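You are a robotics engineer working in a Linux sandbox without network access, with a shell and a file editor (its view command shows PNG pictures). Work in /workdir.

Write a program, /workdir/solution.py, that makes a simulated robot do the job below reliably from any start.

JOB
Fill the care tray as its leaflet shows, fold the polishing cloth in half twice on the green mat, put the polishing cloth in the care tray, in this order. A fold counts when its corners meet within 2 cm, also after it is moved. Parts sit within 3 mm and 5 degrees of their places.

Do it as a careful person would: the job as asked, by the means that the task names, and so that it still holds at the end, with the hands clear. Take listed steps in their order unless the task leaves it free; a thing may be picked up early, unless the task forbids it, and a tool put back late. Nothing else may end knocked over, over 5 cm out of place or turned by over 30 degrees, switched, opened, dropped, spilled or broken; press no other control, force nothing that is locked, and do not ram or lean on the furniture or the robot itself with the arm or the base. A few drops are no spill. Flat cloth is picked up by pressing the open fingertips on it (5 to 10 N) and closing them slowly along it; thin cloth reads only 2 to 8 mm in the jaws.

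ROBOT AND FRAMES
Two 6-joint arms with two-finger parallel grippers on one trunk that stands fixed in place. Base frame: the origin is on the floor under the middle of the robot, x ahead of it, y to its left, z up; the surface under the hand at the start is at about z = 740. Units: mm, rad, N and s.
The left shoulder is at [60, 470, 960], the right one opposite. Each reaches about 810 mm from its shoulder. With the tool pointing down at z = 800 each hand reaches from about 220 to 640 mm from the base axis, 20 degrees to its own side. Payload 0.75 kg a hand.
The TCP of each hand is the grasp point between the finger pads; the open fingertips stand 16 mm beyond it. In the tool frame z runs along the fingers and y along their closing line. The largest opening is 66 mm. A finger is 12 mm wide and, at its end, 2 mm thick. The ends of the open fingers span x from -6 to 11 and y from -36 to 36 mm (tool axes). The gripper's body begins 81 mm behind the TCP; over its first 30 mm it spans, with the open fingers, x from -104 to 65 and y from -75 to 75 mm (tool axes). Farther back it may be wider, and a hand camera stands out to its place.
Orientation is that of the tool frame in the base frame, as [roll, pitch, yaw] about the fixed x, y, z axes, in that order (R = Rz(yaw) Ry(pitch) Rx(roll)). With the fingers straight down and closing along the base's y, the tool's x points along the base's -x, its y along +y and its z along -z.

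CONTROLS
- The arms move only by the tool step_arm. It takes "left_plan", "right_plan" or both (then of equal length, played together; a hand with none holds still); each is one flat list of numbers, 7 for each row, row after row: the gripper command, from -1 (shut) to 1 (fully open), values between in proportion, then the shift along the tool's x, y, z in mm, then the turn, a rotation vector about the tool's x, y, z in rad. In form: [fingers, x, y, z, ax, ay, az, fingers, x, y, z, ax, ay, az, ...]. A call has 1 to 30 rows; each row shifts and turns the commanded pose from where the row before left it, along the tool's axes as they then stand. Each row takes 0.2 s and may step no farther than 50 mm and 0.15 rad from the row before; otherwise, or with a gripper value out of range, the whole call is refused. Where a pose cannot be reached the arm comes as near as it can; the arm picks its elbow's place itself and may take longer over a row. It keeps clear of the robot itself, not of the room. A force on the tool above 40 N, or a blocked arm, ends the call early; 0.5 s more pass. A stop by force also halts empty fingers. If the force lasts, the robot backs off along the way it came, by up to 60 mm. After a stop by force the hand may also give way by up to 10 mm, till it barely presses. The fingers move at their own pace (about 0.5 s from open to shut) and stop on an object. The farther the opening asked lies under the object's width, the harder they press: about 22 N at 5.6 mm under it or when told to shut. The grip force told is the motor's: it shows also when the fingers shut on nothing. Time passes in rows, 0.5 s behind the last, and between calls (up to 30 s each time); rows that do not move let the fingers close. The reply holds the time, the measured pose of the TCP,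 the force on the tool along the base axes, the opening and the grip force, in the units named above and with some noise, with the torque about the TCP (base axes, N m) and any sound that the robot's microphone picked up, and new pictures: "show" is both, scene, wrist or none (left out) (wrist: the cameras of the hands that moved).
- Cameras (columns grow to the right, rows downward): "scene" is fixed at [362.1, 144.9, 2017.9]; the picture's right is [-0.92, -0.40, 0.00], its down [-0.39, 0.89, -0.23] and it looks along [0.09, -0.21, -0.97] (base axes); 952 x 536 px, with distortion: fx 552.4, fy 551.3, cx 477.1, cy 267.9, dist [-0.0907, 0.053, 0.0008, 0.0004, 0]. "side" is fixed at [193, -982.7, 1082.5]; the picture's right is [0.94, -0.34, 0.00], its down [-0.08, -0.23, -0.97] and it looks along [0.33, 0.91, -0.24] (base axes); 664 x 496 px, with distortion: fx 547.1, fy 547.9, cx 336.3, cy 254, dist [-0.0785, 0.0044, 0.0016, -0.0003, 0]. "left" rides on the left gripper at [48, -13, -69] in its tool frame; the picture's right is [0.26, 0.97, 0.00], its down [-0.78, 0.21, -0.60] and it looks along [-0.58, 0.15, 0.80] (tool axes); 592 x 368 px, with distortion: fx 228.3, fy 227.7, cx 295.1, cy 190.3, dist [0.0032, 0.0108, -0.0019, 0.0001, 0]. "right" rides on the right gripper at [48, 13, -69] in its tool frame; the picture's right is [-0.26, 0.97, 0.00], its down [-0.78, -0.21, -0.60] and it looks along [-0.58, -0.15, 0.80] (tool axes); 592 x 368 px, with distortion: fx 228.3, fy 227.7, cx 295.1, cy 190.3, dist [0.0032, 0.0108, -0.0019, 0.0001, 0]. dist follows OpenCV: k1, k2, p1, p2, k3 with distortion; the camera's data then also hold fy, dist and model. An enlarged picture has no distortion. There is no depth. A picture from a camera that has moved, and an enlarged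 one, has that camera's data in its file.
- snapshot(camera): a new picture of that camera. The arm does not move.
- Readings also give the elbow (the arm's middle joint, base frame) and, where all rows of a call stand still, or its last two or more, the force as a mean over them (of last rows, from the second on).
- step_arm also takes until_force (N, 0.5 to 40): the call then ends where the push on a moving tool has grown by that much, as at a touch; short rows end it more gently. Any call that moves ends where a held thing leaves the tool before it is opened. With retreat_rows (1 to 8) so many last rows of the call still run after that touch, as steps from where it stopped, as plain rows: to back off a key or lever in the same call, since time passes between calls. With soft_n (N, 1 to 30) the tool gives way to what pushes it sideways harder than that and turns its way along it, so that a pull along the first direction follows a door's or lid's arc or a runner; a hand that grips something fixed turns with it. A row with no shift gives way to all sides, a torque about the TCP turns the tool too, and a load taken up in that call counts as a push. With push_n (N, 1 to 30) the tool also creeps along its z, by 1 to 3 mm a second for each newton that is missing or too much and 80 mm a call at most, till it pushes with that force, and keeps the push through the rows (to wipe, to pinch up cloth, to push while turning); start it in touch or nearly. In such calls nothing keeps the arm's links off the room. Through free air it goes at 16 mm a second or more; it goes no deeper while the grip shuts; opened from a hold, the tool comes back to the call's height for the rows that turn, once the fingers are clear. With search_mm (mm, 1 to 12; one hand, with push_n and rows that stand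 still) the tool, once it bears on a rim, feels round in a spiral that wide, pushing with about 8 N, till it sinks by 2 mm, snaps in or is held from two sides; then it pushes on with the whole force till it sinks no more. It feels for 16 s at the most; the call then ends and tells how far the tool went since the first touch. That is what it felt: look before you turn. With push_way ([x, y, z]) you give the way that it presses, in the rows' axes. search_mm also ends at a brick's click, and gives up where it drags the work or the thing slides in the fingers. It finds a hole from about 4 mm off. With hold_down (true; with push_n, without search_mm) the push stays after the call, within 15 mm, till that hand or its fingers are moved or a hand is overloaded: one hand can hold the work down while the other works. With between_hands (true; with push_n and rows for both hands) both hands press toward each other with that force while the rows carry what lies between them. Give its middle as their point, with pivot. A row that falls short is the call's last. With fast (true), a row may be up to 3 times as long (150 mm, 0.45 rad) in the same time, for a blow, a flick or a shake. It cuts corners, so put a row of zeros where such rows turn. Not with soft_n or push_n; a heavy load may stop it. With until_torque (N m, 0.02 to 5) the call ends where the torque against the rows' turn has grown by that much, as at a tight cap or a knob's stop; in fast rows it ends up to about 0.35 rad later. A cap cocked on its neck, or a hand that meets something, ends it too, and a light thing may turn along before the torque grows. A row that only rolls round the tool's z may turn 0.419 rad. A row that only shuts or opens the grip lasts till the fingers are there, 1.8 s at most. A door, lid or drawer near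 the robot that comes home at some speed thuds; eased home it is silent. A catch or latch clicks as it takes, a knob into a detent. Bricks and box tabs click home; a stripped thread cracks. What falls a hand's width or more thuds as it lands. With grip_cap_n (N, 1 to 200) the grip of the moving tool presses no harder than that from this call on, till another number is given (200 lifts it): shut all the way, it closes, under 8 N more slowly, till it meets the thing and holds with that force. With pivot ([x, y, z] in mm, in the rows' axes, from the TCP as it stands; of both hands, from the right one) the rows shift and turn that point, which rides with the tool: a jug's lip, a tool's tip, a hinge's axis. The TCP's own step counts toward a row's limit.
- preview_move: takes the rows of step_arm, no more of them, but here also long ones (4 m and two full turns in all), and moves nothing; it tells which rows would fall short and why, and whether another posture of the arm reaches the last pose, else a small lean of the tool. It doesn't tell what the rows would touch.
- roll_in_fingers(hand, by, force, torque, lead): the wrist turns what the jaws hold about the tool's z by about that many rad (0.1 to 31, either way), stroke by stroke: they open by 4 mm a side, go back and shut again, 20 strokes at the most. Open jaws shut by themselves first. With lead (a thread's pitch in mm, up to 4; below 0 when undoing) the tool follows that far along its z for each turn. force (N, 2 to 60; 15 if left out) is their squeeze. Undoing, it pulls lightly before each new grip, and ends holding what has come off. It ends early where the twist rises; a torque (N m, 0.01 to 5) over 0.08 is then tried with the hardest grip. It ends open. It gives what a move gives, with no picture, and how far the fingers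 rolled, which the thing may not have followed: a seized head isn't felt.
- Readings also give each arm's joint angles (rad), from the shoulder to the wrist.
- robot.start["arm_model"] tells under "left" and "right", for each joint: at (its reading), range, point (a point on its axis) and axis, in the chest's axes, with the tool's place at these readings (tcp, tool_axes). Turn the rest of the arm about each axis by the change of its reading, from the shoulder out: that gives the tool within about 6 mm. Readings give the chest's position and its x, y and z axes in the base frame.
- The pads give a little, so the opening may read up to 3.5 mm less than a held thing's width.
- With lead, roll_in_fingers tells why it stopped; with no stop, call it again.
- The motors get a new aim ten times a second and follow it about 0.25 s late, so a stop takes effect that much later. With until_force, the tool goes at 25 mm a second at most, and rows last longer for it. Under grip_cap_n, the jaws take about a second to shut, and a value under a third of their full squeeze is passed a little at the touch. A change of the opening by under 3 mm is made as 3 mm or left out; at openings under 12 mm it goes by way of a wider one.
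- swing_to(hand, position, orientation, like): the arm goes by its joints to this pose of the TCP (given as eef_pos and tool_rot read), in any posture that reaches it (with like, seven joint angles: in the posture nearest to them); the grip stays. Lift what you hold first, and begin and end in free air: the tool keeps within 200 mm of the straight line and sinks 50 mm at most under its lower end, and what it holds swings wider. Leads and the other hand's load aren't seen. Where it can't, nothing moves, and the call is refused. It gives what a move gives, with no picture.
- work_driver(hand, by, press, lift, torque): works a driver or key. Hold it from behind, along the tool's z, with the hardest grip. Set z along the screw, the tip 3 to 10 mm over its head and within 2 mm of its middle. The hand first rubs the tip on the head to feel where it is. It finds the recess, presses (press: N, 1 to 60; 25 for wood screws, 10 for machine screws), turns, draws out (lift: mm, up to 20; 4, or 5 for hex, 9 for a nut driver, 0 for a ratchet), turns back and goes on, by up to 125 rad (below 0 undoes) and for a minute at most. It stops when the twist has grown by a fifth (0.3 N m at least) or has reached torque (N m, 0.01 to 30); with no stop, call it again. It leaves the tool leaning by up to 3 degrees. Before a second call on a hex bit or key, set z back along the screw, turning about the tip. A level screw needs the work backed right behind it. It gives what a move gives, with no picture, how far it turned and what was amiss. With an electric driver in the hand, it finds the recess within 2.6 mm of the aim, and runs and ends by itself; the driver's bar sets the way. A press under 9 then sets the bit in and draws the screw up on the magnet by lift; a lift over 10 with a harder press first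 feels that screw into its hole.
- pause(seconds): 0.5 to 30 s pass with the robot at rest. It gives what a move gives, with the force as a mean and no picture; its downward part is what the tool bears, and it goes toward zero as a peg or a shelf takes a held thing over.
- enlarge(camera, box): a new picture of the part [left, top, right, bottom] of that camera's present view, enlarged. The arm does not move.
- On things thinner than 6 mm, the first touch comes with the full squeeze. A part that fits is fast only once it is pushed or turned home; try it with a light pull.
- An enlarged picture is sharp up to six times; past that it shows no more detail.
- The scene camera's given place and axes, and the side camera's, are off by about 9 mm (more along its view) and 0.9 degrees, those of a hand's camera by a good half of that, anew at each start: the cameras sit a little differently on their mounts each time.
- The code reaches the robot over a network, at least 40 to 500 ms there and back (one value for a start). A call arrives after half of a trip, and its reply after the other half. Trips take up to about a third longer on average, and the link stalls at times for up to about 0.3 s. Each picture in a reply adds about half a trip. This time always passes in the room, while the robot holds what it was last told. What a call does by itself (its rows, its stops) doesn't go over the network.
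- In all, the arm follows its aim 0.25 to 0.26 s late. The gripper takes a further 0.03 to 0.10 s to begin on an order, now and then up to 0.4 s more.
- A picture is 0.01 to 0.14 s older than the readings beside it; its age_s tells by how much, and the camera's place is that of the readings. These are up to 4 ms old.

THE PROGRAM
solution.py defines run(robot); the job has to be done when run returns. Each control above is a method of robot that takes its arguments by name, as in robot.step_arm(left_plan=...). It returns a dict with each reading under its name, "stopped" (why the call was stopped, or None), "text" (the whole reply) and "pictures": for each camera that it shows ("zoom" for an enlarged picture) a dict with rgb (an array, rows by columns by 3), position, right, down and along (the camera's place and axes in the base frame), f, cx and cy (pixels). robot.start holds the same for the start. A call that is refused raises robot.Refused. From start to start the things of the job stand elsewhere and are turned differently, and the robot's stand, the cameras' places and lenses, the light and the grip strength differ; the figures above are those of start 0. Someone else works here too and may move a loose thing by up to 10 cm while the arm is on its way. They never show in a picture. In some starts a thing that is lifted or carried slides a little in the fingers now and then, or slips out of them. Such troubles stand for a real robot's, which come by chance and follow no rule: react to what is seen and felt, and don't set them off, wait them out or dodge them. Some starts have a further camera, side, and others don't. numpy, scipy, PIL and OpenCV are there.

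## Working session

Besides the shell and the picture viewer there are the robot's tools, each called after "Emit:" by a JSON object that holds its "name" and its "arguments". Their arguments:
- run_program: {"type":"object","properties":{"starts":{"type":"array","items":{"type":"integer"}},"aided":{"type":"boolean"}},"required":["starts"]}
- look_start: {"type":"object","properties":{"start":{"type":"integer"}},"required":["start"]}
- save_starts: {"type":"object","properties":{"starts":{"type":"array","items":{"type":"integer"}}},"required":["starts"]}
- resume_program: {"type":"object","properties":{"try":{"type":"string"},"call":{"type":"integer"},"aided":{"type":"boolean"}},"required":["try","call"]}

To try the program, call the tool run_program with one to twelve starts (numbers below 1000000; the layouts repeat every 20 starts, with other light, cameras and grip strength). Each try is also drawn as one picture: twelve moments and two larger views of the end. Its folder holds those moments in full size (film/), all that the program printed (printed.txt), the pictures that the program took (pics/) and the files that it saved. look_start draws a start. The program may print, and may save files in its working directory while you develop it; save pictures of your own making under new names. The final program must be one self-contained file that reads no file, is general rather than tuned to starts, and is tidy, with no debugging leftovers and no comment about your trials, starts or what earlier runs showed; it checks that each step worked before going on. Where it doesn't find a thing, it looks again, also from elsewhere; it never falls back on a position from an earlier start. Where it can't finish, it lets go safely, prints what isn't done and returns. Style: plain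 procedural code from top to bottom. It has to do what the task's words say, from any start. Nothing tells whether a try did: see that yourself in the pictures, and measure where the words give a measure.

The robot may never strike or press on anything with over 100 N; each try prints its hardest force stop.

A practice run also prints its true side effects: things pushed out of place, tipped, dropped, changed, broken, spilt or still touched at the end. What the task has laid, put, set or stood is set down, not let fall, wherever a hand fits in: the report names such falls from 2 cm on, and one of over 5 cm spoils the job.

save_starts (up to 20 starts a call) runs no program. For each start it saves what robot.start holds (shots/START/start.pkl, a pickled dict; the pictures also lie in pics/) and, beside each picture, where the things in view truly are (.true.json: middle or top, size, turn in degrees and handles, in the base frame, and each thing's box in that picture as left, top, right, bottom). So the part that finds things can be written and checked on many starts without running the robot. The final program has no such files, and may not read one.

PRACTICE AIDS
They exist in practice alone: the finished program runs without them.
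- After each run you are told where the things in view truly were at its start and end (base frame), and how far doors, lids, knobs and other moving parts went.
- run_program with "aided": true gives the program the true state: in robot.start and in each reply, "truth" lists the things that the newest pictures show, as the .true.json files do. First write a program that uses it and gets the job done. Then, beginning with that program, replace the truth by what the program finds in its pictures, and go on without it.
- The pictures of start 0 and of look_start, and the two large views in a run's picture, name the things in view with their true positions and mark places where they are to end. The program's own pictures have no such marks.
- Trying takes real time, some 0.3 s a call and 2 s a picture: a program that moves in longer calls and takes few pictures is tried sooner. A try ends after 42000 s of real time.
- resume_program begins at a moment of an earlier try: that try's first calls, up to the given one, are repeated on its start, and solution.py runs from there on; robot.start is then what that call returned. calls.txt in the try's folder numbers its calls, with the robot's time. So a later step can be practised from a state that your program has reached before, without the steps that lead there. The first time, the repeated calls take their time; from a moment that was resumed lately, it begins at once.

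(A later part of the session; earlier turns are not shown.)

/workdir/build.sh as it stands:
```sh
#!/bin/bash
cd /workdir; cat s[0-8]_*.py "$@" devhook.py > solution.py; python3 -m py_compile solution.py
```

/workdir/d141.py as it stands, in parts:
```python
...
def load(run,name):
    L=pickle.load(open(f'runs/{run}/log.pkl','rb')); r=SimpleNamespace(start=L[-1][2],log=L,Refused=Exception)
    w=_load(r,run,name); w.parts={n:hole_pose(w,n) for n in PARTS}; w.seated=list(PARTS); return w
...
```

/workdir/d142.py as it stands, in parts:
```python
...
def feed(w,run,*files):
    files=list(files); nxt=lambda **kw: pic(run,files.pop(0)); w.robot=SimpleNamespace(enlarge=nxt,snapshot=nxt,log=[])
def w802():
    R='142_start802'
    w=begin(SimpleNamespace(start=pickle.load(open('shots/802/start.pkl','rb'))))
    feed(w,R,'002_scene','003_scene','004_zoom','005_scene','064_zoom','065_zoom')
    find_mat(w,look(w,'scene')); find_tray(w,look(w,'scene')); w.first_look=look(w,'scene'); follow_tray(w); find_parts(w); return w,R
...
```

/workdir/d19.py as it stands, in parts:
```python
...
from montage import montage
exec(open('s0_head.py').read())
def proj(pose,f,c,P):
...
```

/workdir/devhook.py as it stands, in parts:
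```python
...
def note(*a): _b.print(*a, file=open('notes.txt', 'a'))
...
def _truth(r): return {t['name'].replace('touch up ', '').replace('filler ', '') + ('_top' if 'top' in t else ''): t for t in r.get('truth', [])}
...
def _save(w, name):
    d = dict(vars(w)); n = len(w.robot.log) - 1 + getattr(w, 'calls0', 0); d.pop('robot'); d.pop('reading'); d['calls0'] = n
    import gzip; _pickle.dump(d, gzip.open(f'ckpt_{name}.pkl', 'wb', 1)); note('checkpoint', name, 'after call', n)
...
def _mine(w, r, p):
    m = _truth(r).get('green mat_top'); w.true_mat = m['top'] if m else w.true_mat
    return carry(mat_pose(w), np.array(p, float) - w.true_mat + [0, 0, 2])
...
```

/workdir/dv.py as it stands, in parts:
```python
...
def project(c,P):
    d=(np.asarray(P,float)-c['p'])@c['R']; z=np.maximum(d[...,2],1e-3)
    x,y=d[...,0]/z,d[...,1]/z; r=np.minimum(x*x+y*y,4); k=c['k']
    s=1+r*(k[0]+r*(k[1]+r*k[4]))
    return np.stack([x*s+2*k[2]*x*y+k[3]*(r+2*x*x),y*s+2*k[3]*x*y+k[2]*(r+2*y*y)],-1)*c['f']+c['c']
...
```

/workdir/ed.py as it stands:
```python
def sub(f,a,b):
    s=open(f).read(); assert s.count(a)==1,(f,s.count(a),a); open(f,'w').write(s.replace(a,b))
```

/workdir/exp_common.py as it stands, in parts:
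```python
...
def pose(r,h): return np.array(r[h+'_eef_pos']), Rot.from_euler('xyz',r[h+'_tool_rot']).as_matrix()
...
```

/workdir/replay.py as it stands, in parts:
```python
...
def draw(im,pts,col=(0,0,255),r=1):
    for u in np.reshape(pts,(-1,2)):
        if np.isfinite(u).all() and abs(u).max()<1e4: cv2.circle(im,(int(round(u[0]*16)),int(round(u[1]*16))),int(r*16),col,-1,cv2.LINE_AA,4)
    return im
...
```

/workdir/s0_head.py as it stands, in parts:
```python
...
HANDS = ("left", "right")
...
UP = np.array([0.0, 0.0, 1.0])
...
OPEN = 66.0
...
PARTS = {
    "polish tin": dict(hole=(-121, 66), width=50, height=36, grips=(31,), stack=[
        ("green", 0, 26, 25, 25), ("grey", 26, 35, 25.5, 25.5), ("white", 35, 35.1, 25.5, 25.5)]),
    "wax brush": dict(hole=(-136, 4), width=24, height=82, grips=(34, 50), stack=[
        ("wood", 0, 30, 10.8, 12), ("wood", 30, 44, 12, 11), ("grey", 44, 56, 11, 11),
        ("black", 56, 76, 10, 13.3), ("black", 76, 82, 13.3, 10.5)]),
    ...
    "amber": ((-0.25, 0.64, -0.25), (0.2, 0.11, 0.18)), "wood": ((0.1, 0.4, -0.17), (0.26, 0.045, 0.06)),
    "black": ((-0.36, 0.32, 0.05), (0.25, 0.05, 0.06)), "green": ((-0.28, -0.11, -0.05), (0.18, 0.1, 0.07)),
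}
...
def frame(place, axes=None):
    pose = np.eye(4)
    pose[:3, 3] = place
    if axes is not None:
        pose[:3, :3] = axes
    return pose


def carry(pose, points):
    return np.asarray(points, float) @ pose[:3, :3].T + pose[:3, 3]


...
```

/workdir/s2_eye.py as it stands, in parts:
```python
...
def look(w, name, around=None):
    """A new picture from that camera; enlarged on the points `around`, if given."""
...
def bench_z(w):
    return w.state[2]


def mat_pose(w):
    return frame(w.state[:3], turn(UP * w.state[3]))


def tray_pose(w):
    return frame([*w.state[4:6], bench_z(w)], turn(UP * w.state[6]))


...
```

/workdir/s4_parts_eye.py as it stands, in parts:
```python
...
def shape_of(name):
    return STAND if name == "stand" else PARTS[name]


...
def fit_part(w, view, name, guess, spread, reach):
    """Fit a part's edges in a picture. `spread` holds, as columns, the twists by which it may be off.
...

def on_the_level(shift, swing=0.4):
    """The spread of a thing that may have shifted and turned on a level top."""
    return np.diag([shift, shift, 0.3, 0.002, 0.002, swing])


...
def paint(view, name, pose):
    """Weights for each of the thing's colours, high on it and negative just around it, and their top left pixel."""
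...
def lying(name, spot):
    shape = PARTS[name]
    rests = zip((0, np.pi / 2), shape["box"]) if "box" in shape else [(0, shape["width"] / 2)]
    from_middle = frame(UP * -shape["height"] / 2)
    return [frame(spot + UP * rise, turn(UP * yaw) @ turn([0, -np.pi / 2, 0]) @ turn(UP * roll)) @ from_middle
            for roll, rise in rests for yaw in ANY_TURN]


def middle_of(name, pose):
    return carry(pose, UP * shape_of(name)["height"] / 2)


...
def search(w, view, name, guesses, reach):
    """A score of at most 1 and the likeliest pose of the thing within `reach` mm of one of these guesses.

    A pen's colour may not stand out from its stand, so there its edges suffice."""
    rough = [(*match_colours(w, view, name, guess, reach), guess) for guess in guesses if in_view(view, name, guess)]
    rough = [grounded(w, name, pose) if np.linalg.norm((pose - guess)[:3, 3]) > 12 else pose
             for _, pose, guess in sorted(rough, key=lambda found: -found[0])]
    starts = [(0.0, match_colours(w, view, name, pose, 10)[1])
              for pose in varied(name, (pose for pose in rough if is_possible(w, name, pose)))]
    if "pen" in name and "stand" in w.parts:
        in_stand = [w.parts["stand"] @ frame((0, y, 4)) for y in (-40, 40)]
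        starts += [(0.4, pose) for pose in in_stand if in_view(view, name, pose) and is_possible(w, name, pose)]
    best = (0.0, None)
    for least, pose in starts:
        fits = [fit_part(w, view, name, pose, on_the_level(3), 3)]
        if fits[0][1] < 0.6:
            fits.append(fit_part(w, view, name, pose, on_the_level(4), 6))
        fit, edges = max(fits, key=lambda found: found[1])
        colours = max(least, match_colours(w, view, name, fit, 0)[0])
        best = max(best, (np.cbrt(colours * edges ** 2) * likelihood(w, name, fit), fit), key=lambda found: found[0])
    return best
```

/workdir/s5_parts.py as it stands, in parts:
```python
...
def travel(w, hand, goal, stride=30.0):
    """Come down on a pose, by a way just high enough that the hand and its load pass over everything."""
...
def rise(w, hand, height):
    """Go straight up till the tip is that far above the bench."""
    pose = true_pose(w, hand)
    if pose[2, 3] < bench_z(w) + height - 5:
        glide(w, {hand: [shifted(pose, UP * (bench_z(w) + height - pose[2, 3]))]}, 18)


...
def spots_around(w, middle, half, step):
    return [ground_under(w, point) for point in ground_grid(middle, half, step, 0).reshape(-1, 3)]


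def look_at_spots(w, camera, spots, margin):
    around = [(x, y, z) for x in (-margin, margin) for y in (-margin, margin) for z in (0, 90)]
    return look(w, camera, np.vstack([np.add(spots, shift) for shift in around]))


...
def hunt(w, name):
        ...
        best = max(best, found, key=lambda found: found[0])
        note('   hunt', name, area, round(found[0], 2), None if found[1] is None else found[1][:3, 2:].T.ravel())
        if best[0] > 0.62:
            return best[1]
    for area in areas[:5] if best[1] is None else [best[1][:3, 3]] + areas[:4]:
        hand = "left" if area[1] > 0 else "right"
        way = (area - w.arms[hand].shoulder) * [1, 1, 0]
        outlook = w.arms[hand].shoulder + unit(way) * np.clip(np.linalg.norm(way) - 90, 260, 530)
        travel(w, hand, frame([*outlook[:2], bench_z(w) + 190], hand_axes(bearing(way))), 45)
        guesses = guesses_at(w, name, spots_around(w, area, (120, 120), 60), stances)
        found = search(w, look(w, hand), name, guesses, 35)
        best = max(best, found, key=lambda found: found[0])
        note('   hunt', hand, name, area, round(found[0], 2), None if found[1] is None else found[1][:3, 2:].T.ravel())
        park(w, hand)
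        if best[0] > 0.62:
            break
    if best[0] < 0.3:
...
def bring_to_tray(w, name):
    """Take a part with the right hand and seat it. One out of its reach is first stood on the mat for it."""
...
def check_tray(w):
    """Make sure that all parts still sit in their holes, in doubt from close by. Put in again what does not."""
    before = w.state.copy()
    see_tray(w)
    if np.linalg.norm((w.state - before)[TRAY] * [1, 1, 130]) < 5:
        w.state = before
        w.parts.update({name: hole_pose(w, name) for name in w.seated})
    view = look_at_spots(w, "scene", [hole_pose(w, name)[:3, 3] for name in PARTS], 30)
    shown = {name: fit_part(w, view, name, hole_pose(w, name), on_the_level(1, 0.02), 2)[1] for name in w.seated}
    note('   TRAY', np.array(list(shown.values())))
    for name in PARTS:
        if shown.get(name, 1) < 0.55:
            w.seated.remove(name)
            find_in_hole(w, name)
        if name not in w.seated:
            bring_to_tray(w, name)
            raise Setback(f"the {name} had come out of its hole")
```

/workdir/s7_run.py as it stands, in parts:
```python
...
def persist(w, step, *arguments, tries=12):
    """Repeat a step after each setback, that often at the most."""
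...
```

View /tmp/m.png

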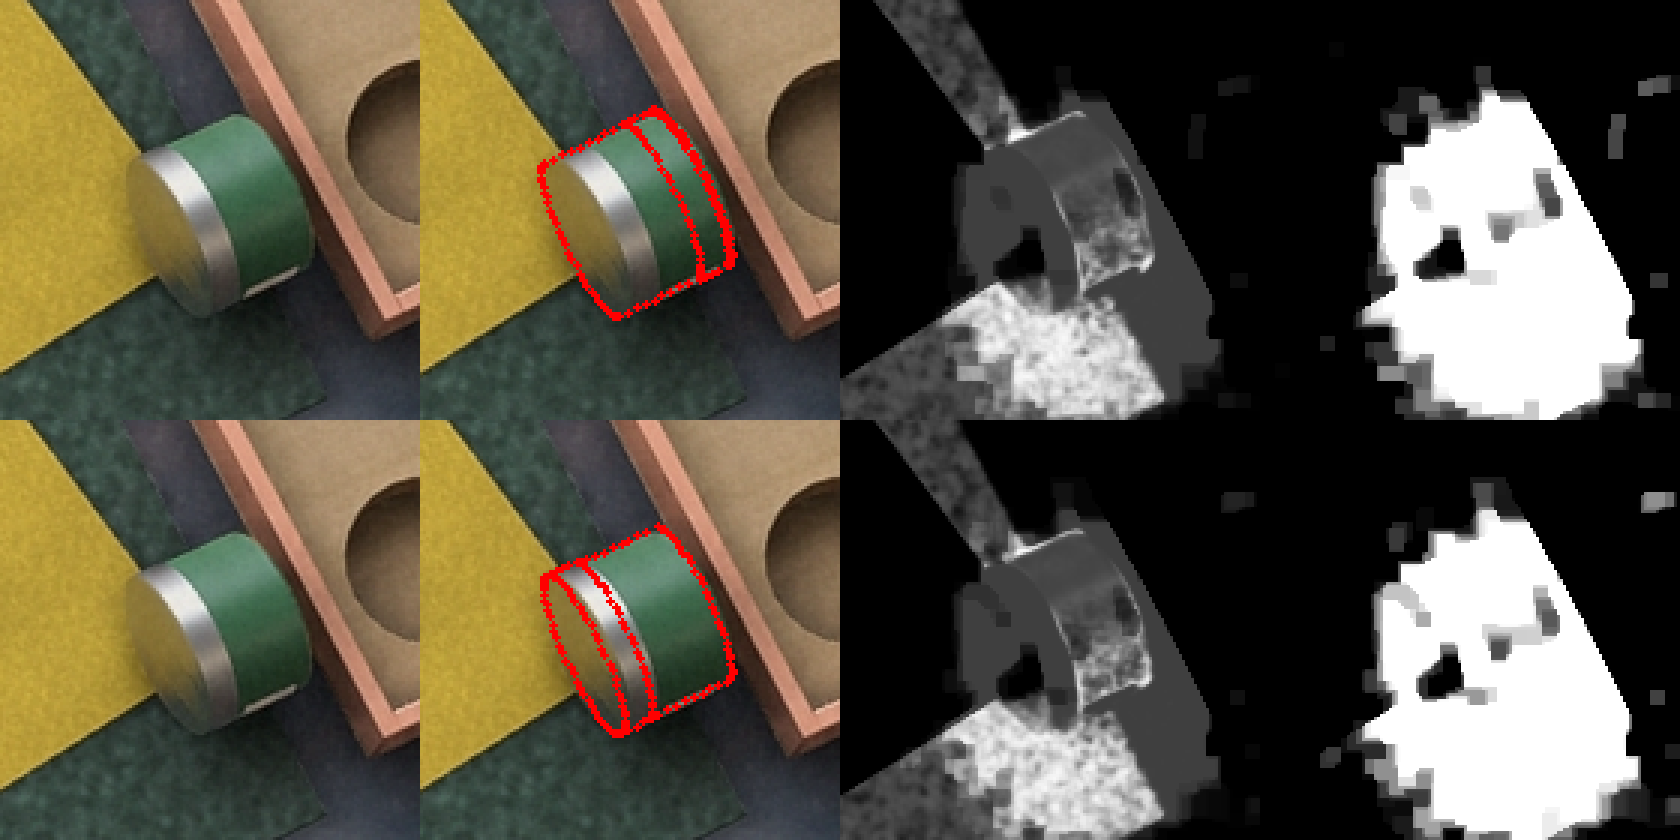

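```bash
cd /workdir && python3 -c "
import json; T=json.load(open('shots/802/pics/000_scene.true.json'))['things']; print(T[0])"; for d in 108_start501 108_start503 116_start518 121_start550 136_start781 136_start784 138_start787 138_start789; do echo "== $d"; grep -B4 -A9 "SETBACK.*slipped" runs/$d/notes.txt | grep -v " seen \|tray\|miss" | cut -c1-170 | head -8; done; sed -n 157,221p s1_arm.py
```

```text
{'name': 'polish tin', 'centre': [659.0, 257.0, 758.0], 'size': [51.0, 51.0, 36.0], 'yaw': -84.0, 'tilt': 0, 'foot_top_z': [740.0, 776.0], 'box': [300, 219, 326, 245]}
== 108_start501
polish tin left moved [ 1.59  0.58 -1.15] 0.82 lean 12.0 yaw -31.0 spare 235 room 19.7
   shut l: p[394.7 223.2 761.5] F[-1.7  0.5 -0.2] gap 50.0 32.8
   !! 60 stopped in row 6 (left hand): the held thing left the tool; the commanded pose is now the measured one
SETBACK the polish tin slipped out of the left hand 61
   hunt polish tin [394.31 185.14 738.56] 0.59 [ -0.     0.     1.   383.21 224.17 738.56]
== 108_start503
white stick left moved [ 0.94  0.25 -0.36] 0.97 lean 12.0 yaw -48.0 spare 317 room 111.3
   shut l: p[310.9 256.1 771.5] F[-0.2  1.2  6. ] gap 22.7 32.9
   !! 238 stopped in row 7 (left hand): the held thing left the tool; the commanded pose is now the measured one
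SETBACK the white stick slipped out of the left hand 239
   hunt white stick [337.18 128.2  740.37] 0.87 [  0.7   -0.71   0.   332.52 193.72 751.98]
white stick left moved [-0.36  1.55 -0.6 ] 0.99 lean 34.0 yaw -45.0 spare 58 room 26.9
   shut l: p[361.6 165.3 748.3] F[-1.6  2.   1.2] gap 22.7 32.7
   hold [-0.81  0.21  0.6 ] tilt [-0.2  -1.02  0.3 ] 0.96
== 116_start518
oil bottle right moved [-0.58 -1.69 -0.27] 0.82 lean 12.0 yaw 60.0 spare 89 room 121.3
   shut r: p[364.1  -1.7 778. ] F[-0.8  0.1  1.3] gap 30.0 18.7
   !! 131 stopped in row 5 (right hand): the held thing left the tool; the commanded pose is now the measured one
SETBACK the oil bottle slipped out of the right hand 132
   hunt oil bottle [372.47 -42.82 740.39] 0.72 [  0.    -0.     1.   363.25  -3.76 744.  ]
oil bottle right moved [ 0.08  1.77 -0.68] 0.82 lean 12.0 yaw 64.0 spare 92 room 116.7
== 121_start550
white stick left moved [-1.28  1.42  1.29] 0.75 lean 13.0 yaw 31.0 spare 370 room 113.6
   shut l: p[331.1 458.6 773.3] F[ 0.8 -0.4  2. ] gap 14.8 27.3
   !! 239 stopped in row 11 (left hand): the held thing left the tool; the commanded pose is now the measured one
SETBACK the white stick slipped out of the left hand 240
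   hunt white stick [351.46 190.62 739.97] 0.8 [ -0.02  -1.     0.   357.72 268.12 747.97]
white stick left moved [1.   0.82 0.21] 0.87 lean 34.0 yaw -91.0 spare 138 room 12.5
   shut l: p[357.9 230.8 745.1] F[-1.5  1.8  2.6] gap 22.9 26.5
   hold [-0.96 -0.13  1.85] tilt [ 0.02 -2.67 -0.04] 0.82
== 136_start781
polish tin left moved [ 1.12 -0.82 -0.94] 0.83 lean 12.0 yaw -40.0 spare 237 room 21.3
   shut l: p[394.1 224.8 762.6] F[-0.7  0.   6.7] gap 50.0 27.3
   !! 60 stopped in row 7 (left hand): the held thing left the tool; the commanded pose is now the measured one
SETBACK the polish tin slipped out of the left hand 61
   hunt white stick [413.95 149.7  738.77] 0.28 [  1.     0.01   0.   475.58 259.53 772.77]
--
   shut l: p[390.9 225.9 761.2] F[ 0.1 -0.1  4.1] gap 49.6 27.9
   !! 147 stopped in row 9 (left hand): the held thing left the tool; the commanded pose is now the measured one
== 136_start784
oil bottle left moved [1.3  0.75 0.2 ] 0.96 lean 12.0 yaw -43.0 spare 291 room 65.0
   shut l: p[298.8 204.3 773.7] F[ 0.  -0.2  7. ] gap 30.0 20.9
   !! 120 stopped in row 7 (left hand): the held thing left the tool; the commanded pose is now the measured one
SETBACK the oil bottle slipped out of the left hand 121
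   hunt oil bottle [333.91  76.07 738.33] 0.31 [  0.     0.     1.   216.81  54.45 738.35]
   hunt oil bottle [374.16 125.79 738.35] 0.31 [  0.     0.     1.   216.73  54.32 738.35]
   hunt oil bottle [ 375.23 -154.21  738.35] 0.32 [  -0.01   -1.      0.    309.88 -221.67  776.35]
== 138_start787
polish tin right moved [-1.75  2.95 -1.8 ] 0.81 lean 12.0 yaw 60.0 spare 104 room 77.0
   shut r: p[335.3   4.1 764.8] F[-0.1 -1.1  0.4] gap 49.6 26.8
   !! 72 stopped in row 9 (right hand): the held thing left the tool; the commanded pose is now the measured one
SETBACK the polish tin slipped out of the right hand 73
   hunt at origin polish tin 0.0
== 138_start789
polish tin left moved [ 0.92  2.56 -1.16] 0.93 lean 12.0 yaw 13.0 spare 283 room 11.6
   shut l: p[395.2 344.7 762.6] F[-0.9  0.5  1.4] gap 49.7 29.5
   !! 68 stopped in row 5 (left hand): the held thing left the tool; the commanded pose is now the measured one
SETBACK the polish tin slipped out of the left hand 69
polish tin left moved [ 1.34  2.3  -1.3 ] 0.91 lean 12.0 yaw 15.0 spare 287 room 11.6
--
oil bottle left moved [1.4  0.64 0.01] 0.97 lean 12.0 yaw -68.0 spare 282 room 9.4
   shut l: p[332.4 231.9 774. ] F[-0.5 -1.1  7. ] gap 29.6 30.0
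def play(w, tracks, gaps=None, **options):
    """Move through the poses of each hand's track, one a row. Returns whether a touch ended the move.

    A call that presses begins with a few still rows, in which the push builds up."""
    count, done, presses = len(next(iter(tracks.values()))), 0, "push_n" in options
    gaps = {hand: np.broadcast_to((gaps or {}).get(hand, w.arms[hand].gap), count) for hand in tracks}
    while done < count:
        size = count - done if count - done <= 30 else min(30, (count - done + 1) // 2)
        rows = ([done] * 4 * presses + list(range(done, done + size)))[:30]
        plans = {hand: plan_rows(w, hand, [track[k] for k in rows], gaps[hand][rows], presses)
                 for hand, track in tracks.items()}
        reply = call(w, "step_arm", show="none", **{hand + "_plan": plans[hand][0] for hand in plans}, **options)
        stopped, short = reply["stopped"], re.search(r"out of reach.*?row (\d+)", reply["text"])
        row = re.search(r"row (\d+)", stopped or "") or short
        if short: note('   !! short', len(w.robot.log), reply['text'][short.start():][:140])  # DEV
        last = int(np.clip(int(row[1]) if row else len(rows), 1, len(rows))) - 1
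        for hand, (_, states) in plans.items():
            aimed, run, w.arms[hand].gap = states[last]
            w.arms[hand].trail += tracks[hand][done:rows[last] + 1]
            note_lead(w, hand, aimed, run)
        for hand in tracks:
            check_grip(w, hand)
        if stopped and "left the tool" not in stopped and not presses:
            if "until_force" in options:
                return True
            raise Setback(stopped)
        done = rows[last] + 1
        for hand in tracks if short and done == count else ():
            if np.linalg.norm((true_pose(w, hand) - tracks[hand][-1])[:3, 3]) > 15:
                w.arms[hand].barred.append(tracks[hand][-1])
                raise Setback(f"a pose was out of the {hand} hand's reach")
    return False


def glide(w, paths, stride=30.0, gaps=None, **options):
    """Go along straight pieces through each hand's list of poses, easing in and out."""
    paths = {hand: [true_pose(w, hand)] + list(poses) for hand, poses in paths.items()}
    steps = {hand: [difference(b, a) for a, b in zip(poses, poses[1:])] for hand, poses in paths.items()}
    lengths = np.max([[max(np.linalg.norm(step[:3]) / stride, np.linalg.norm(step[3:]) / 0.1, 1e-6) for step in own]
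                      for own in steps.values()], axis=0)
    marks = np.r_[0, np.cumsum(lengths)]
    pace = np.ones(int(np.ceil(marks[-1])) + (2 if marks[-1] > 1.5 else 0))
    pace[[0, -1]] = 0.4
    along = np.cumsum(pace) / pace.sum() * marks[-1]
    pieces = np.clip(np.searchsorted(marks, along) - 1, 0, len(lengths) - 1)
    shares = (along - marks[pieces]) / lengths[pieces]
    tracks = {hand: [nudged(paths[hand][k], steps[hand][k] * share) for k, share in zip(pieces, shares)]
              for hand in paths}
    return play(w, tracks, gaps, **options)


def set_gap(w, gaps, **options):
    """Take each hand's fingers through its list of openings, one a row, while the arms stand still."""
    plans = {hand + "_plan": [float(value) for gap in series for value in (2 * gap / OPEN - 1, 0, 0, 0, 0, 0, 0)]
             for hand, series in gaps.items()}
    if call(w, "step_arm", show="none", **plans, **options)["stopped"]:
        call(w, "step_arm", show="none", **{name: plan[-7:] * 3 for name, plan in plans.items()})
    for hand, series in gaps.items():
        w.arms[hand].gap, w.arms[hand].load = float(series[-1]), 0.0


def park_pose(w, hand):
    return frame(w.arms[hand].shoulder + [200, 110 * SIDE[hand], 30], hand_axes(0.0))
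```

```bash
cd /workdir && cat > d143.py <<'E'
from d142 import *
dd2.note=lambda *a:None
w,R=w802(); name='polish tin'
true=carry(mat_pose(w),np.array([355,-185,767.])-[470,-15,740])
feed(w,R,'065_zoom'); v=look(w,'scene',true[None]+[[0,0,0],[9,9,9]]); p=w.parts[name]
W,c=paint(v,name,p); t=v.tint[c[1]:,c[0]:][:W['green'].shape[0],:W['green'].shape[1]][W['green']>0]-w.casts['scene']; print('standing',len(t),np.percentile(t,(10,50,90),axis=0).T)
w.parts[name]=frame([*true[:2],bench_z(w)]); ims=[]
for f in ('096_zoom','097_zoom'):
    feed(w,R,f); spots=spots_around(w,true,(100,100),100); v=look_at_spots(w,'scene',spots,70)
    res=[]
    for g in lying(name,true-UP*25):
        fit,e=fit_part(w,v,name,g,np.diag([3,3,0.5,0.08,0.08,0.4]),3); res.append((e,fit))
    res.sort(key=lambda r:-r[0]); [print('  ',np.round(r[0],2),middle_of(name,r[1]),r[1][:3,2]) for r in res[:3]]
    p=res[0][1]; W,c=paint(v,name,p); t=v.tint[c[1]:,c[0]:][:W['green'].shape[0],:W['green'].shape[1]][W['green']>0]-w.casts['scene']; print('lying',len(t),np.percentile(t,(10,50,90),axis=0).T)
    c=project(v,true).astype(int); crop=lambda im: cv2.resize(im[c[1]-70:c[1]+70,c[0]-70:c[0]+70],None,fx=3,fy=3,interpolation=cv2.INTER_NEAREST)
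    ims.append(crop(draw(w,v,name,p)))
    print('shadowed mat',(v.tint[c[1]+38:c[1]+50,c[0]-5:c[0]+15]-w.casts['scene']).mean((0,1)))
cv2.imwrite('/tmp/m.png',np.hstack(ims))
E
python3 d143.py
cat > r3.py <<'E'

# parts only, with drops made on purpose to test the recovery; state saved at each hunt
_begin, _persist, _play, _take, _hunt = begin, persist, play, take, hunt
def begin(robot):
    w = _begin(robot); m = _truth(robot.start).get('green mat_top'); w.true_mat = m['top'] if m else None; w.step_no = 0
    w.rng = np.random.default_rng(int(abs(robot.start['right_eef_pos'][0]) * 1000 + abs(robot.start['left_eef_pos'][2]) * 10)); w.fresh = None; w.dropped = []; w.unsaved = False
    return w
def _where(w, name):
    for _, _, r in w.robot.log[::-1][:30]:
        t = _truth(r).get(name)
        if t: return _mine(w, r, t['centre']), t['tilt']
    return np.zeros(3), -1
def hunt(w, name):
    if w.unsaved: w.unsaved = False; _save(w, f'hunt{len(w.robot.log)}_{name.replace(" ", "-")}')
    try: pose = _hunt(w, name)
    except Stuck: note('HUNT', name, 'not found', *_where(w, name)); raise
    p, tilt = _where(w, name); note('HUNT', name, 'off', np.linalg.norm(middle_of(name, pose) - p).round(1), 'tilt', np.degrees(np.arccos(pose[2, 2])).round(), tilt, 'in tray frame', carry(np.linalg.inv(tray_pose(w)), p).round())
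    return pose
def take(w, hand, name, held):
    _take(w, hand, name, held); w.fresh = hand
def play(w, tracks, gaps=None, **options):
    hand, w.fresh = getattr(w, 'fresh', None), None
    if hand in tracks and w.arms[hand].holds and len(tracks[hand]) > 9:
        name = w.arms[hand].holds; key = name, hand
        chance, most = {('polish tin', 'right'): (0.85, 2), ('polish tin', 'left'): (0.6, 1), ('oil bottle', 'left'): (0.6, 1), ('oil bottle', 'right'): (0.6, 1)}.get(key, (0.2, 1))
        if w.dropped.count(key) < most and w.rng.random() < chance:
            n = int(w.rng.integers(4, min(12, len(tracks[hand]) - 4))); w.dropped.append(key); w.unsaved = True; w.tries = 0
            note('DROP', name, hand, 'row', n, (tracks[hand][n + 1] @ w.arms[hand].held)[:3, 3].round(), len(w.robot.log))
            track = tracks[hand][:n + 3]
            return _play(w, {hand: track + track[-1:] * 4}, {hand: [0] * (n - 1) + [min(OPEN, w.arms[hand].load + 9)] * 4 + [0] * 4})
    return _play(w, tracks, gaps, **options)
def run(robot):
    w = begin(robot); persist(w, survey)
    for name in PARTS:
        w.tries = 0; fresh = True
        while True:
            try:
                for hand in () if fresh else HANDS: rise(w, hand, 130)
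                fresh = False; bring_to_tray(w, name); note('DONE', name); break
            except (Setback, Stuck) as s:
                note('SETBACK', s, len(w.robot.log)); w.tries += 1
                if w.tries > 4 or isinstance(s, Stuck):
                    p, tilt = _where(w, name); note('GIVEUP', name, carry(np.linalg.inv(tray_pose(w)), p).round(), tilt)
                    if any(a.holds for a in w.arms.values()): return
                    w.parts[name] = frame(p - UP * PARTS[name]['height'] / 2); w.seated.append(name)
                    for hand in HANDS: rise(w, hand, 130)
                    break
E
```

```text
standing 264 [[-0.22 -0.08  0.11]
 [ 0.16  0.21  0.25]
 [-0.02  0.04  0.1 ]]
   0.94 [ 352.69 -188.72  767.42] [-0.01  1.    0.09]
   0.79 [ 353.03 -189.27  764.27] [-0.   -1.   -0.09]
   0.51 [ 353.12 -189.45  764.17] [ 0.95 -0.29 -0.1 ]
lying 1615 [[-0.22  0.11  0.32]
 [-0.2  -0.11  0.07]
 [-0.23 -0.17 -0.04]]
shadowed mat [-0.28  0.03 -0.01]
   0.95 [ 352.66 -188.82  767.41] [-0.    1.    0.08]
   0.77 [ 353.04 -189.32  764.28] [-0.   -1.   -0.09]
   0.49 [ 353.16 -189.49  764.08] [ 0.95 -0.29 -0.1 ]
lying 1609 [[-0.23  0.11  0.32]
 [-0.21 -0.11  0.08]
 [-0.22 -0.16 -0.05]]
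shadowed mat [-0.28  0.04 -0.  ]
```

```bash
cd /workdir && grep -n "on_the_level" s*_*.py && python3 - <<'E'
from ed import sub
sub('s4_parts_eye.py','''def on_the_level(shift, swing=0.4):
    """The spread of a thing that may have shifted and turned on a level top."""
    return np.diag([shift, shift, 0.3, 0.002, 0.002, swing])''','''def on_the_ground(shift, swing, tilt):
    """The spread of a thing that may have shifted and turned, and may be tilted by what lies under it."""
    return np.diag([shift, shift, 0.3 + 10 * tilt, tilt, tilt, swing])''')
sub('s4_parts_eye.py','''        fits = [fit_part(w, view, name, pose, on_the_level(3), 3)]
        if fits[0][1] < 0.6:
            fits.append(fit_part(w, view, name, pose, on_the_level(4), 6))''','''        tilt = 0.002 if pose[2, 2] > 0.9 else 2.5 / shape_of(name)["height"]
        fits = [fit_part(w, view, name, pose, on_the_ground(3, 0.4, tilt), 3)]
        if fits[0][1] < 0.6:
            fits.append(fit_part(w, view, name, pose, on_the_ground(4, 0.4, tilt), 6))''')
sub('s5_parts.py','on_the_level(1, 0.02), 2)[1] for name in w.seated}','on_the_ground(1, 0.02, 0), 2)[1] for name in w.seated}')
sub('s5_parts.py','''        travel(w, hand, frame([*outlook[:2], bench_z(w) + 190]''','''        w.arms[hand].gap = 0.0 if w.arms[hand].holds else OPEN
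        travel(w, hand, frame([*outlook[:2], bench_z(w) + 190]''')
E
python3 d142.py | grep search; ./build.sh r3.py
```

```text
s4_parts_eye.py:107:def on_the_level(shift, swing=0.4):
s4_parts_eye.py:264:        fits = [fit_part(w, view, name, pose, on_the_level(3), 3)]
s4_parts_eye.py:266:            fits.append(fit_part(w, view, name, pose, on_the_level(4), 6))
s5_parts.py:514:    shown = {name: fit_part(w, view, name, hole_pose(w, name), on_the_level(1, 0.02), 2)[1] for name in w.seated}
096_zoom search 0.4906867663433523 (array([ 308.26, -165.75,  769.58]), array([ 1.  , -0.04,  0.09]))Traceback (most recent call last):
  File "/workdir/d142.py", line 21, in <module>
    fit,e=fit_part(w,v,name,g,on_the_level(3),3); res.append((e,match_colours(w,v,name,fit,0)[0],match_colours(w,v,name,g,10)[0],is_possible(w,name,fit),fit))
                              ^^^^^^^^^^^^
NameError: name 'on_the_level' is not defined
```

```bash
cd /workdir && sed -i 's/on_the_level(3)/on_the_ground(3,0.4,0.07)/' d142.py && python3 - <<'E'
from ed import sub
sub('s0_head.py','"green": ((-0.28, -0.11, -0.05), (0.18, 0.1, 0.07))','"green": ((-0.08, -0.14, -0.12), (0.34, 0.085, 0.085))')
E
python3 d142.py | grep "search\|seen polish"; ./build.sh r3.py
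```

```text
   seen polish tin 0.6 
096_zoom search 0.5069203007344945 (array([ 352.26, -201.55,  764.97]), array([-0.1 , -0.99,  0.03]))
097_zoom search 0.5773735190510553 (array([ 352.4 , -189.03,  768.58]), array([0.  , 1.  , 0.07]))
```

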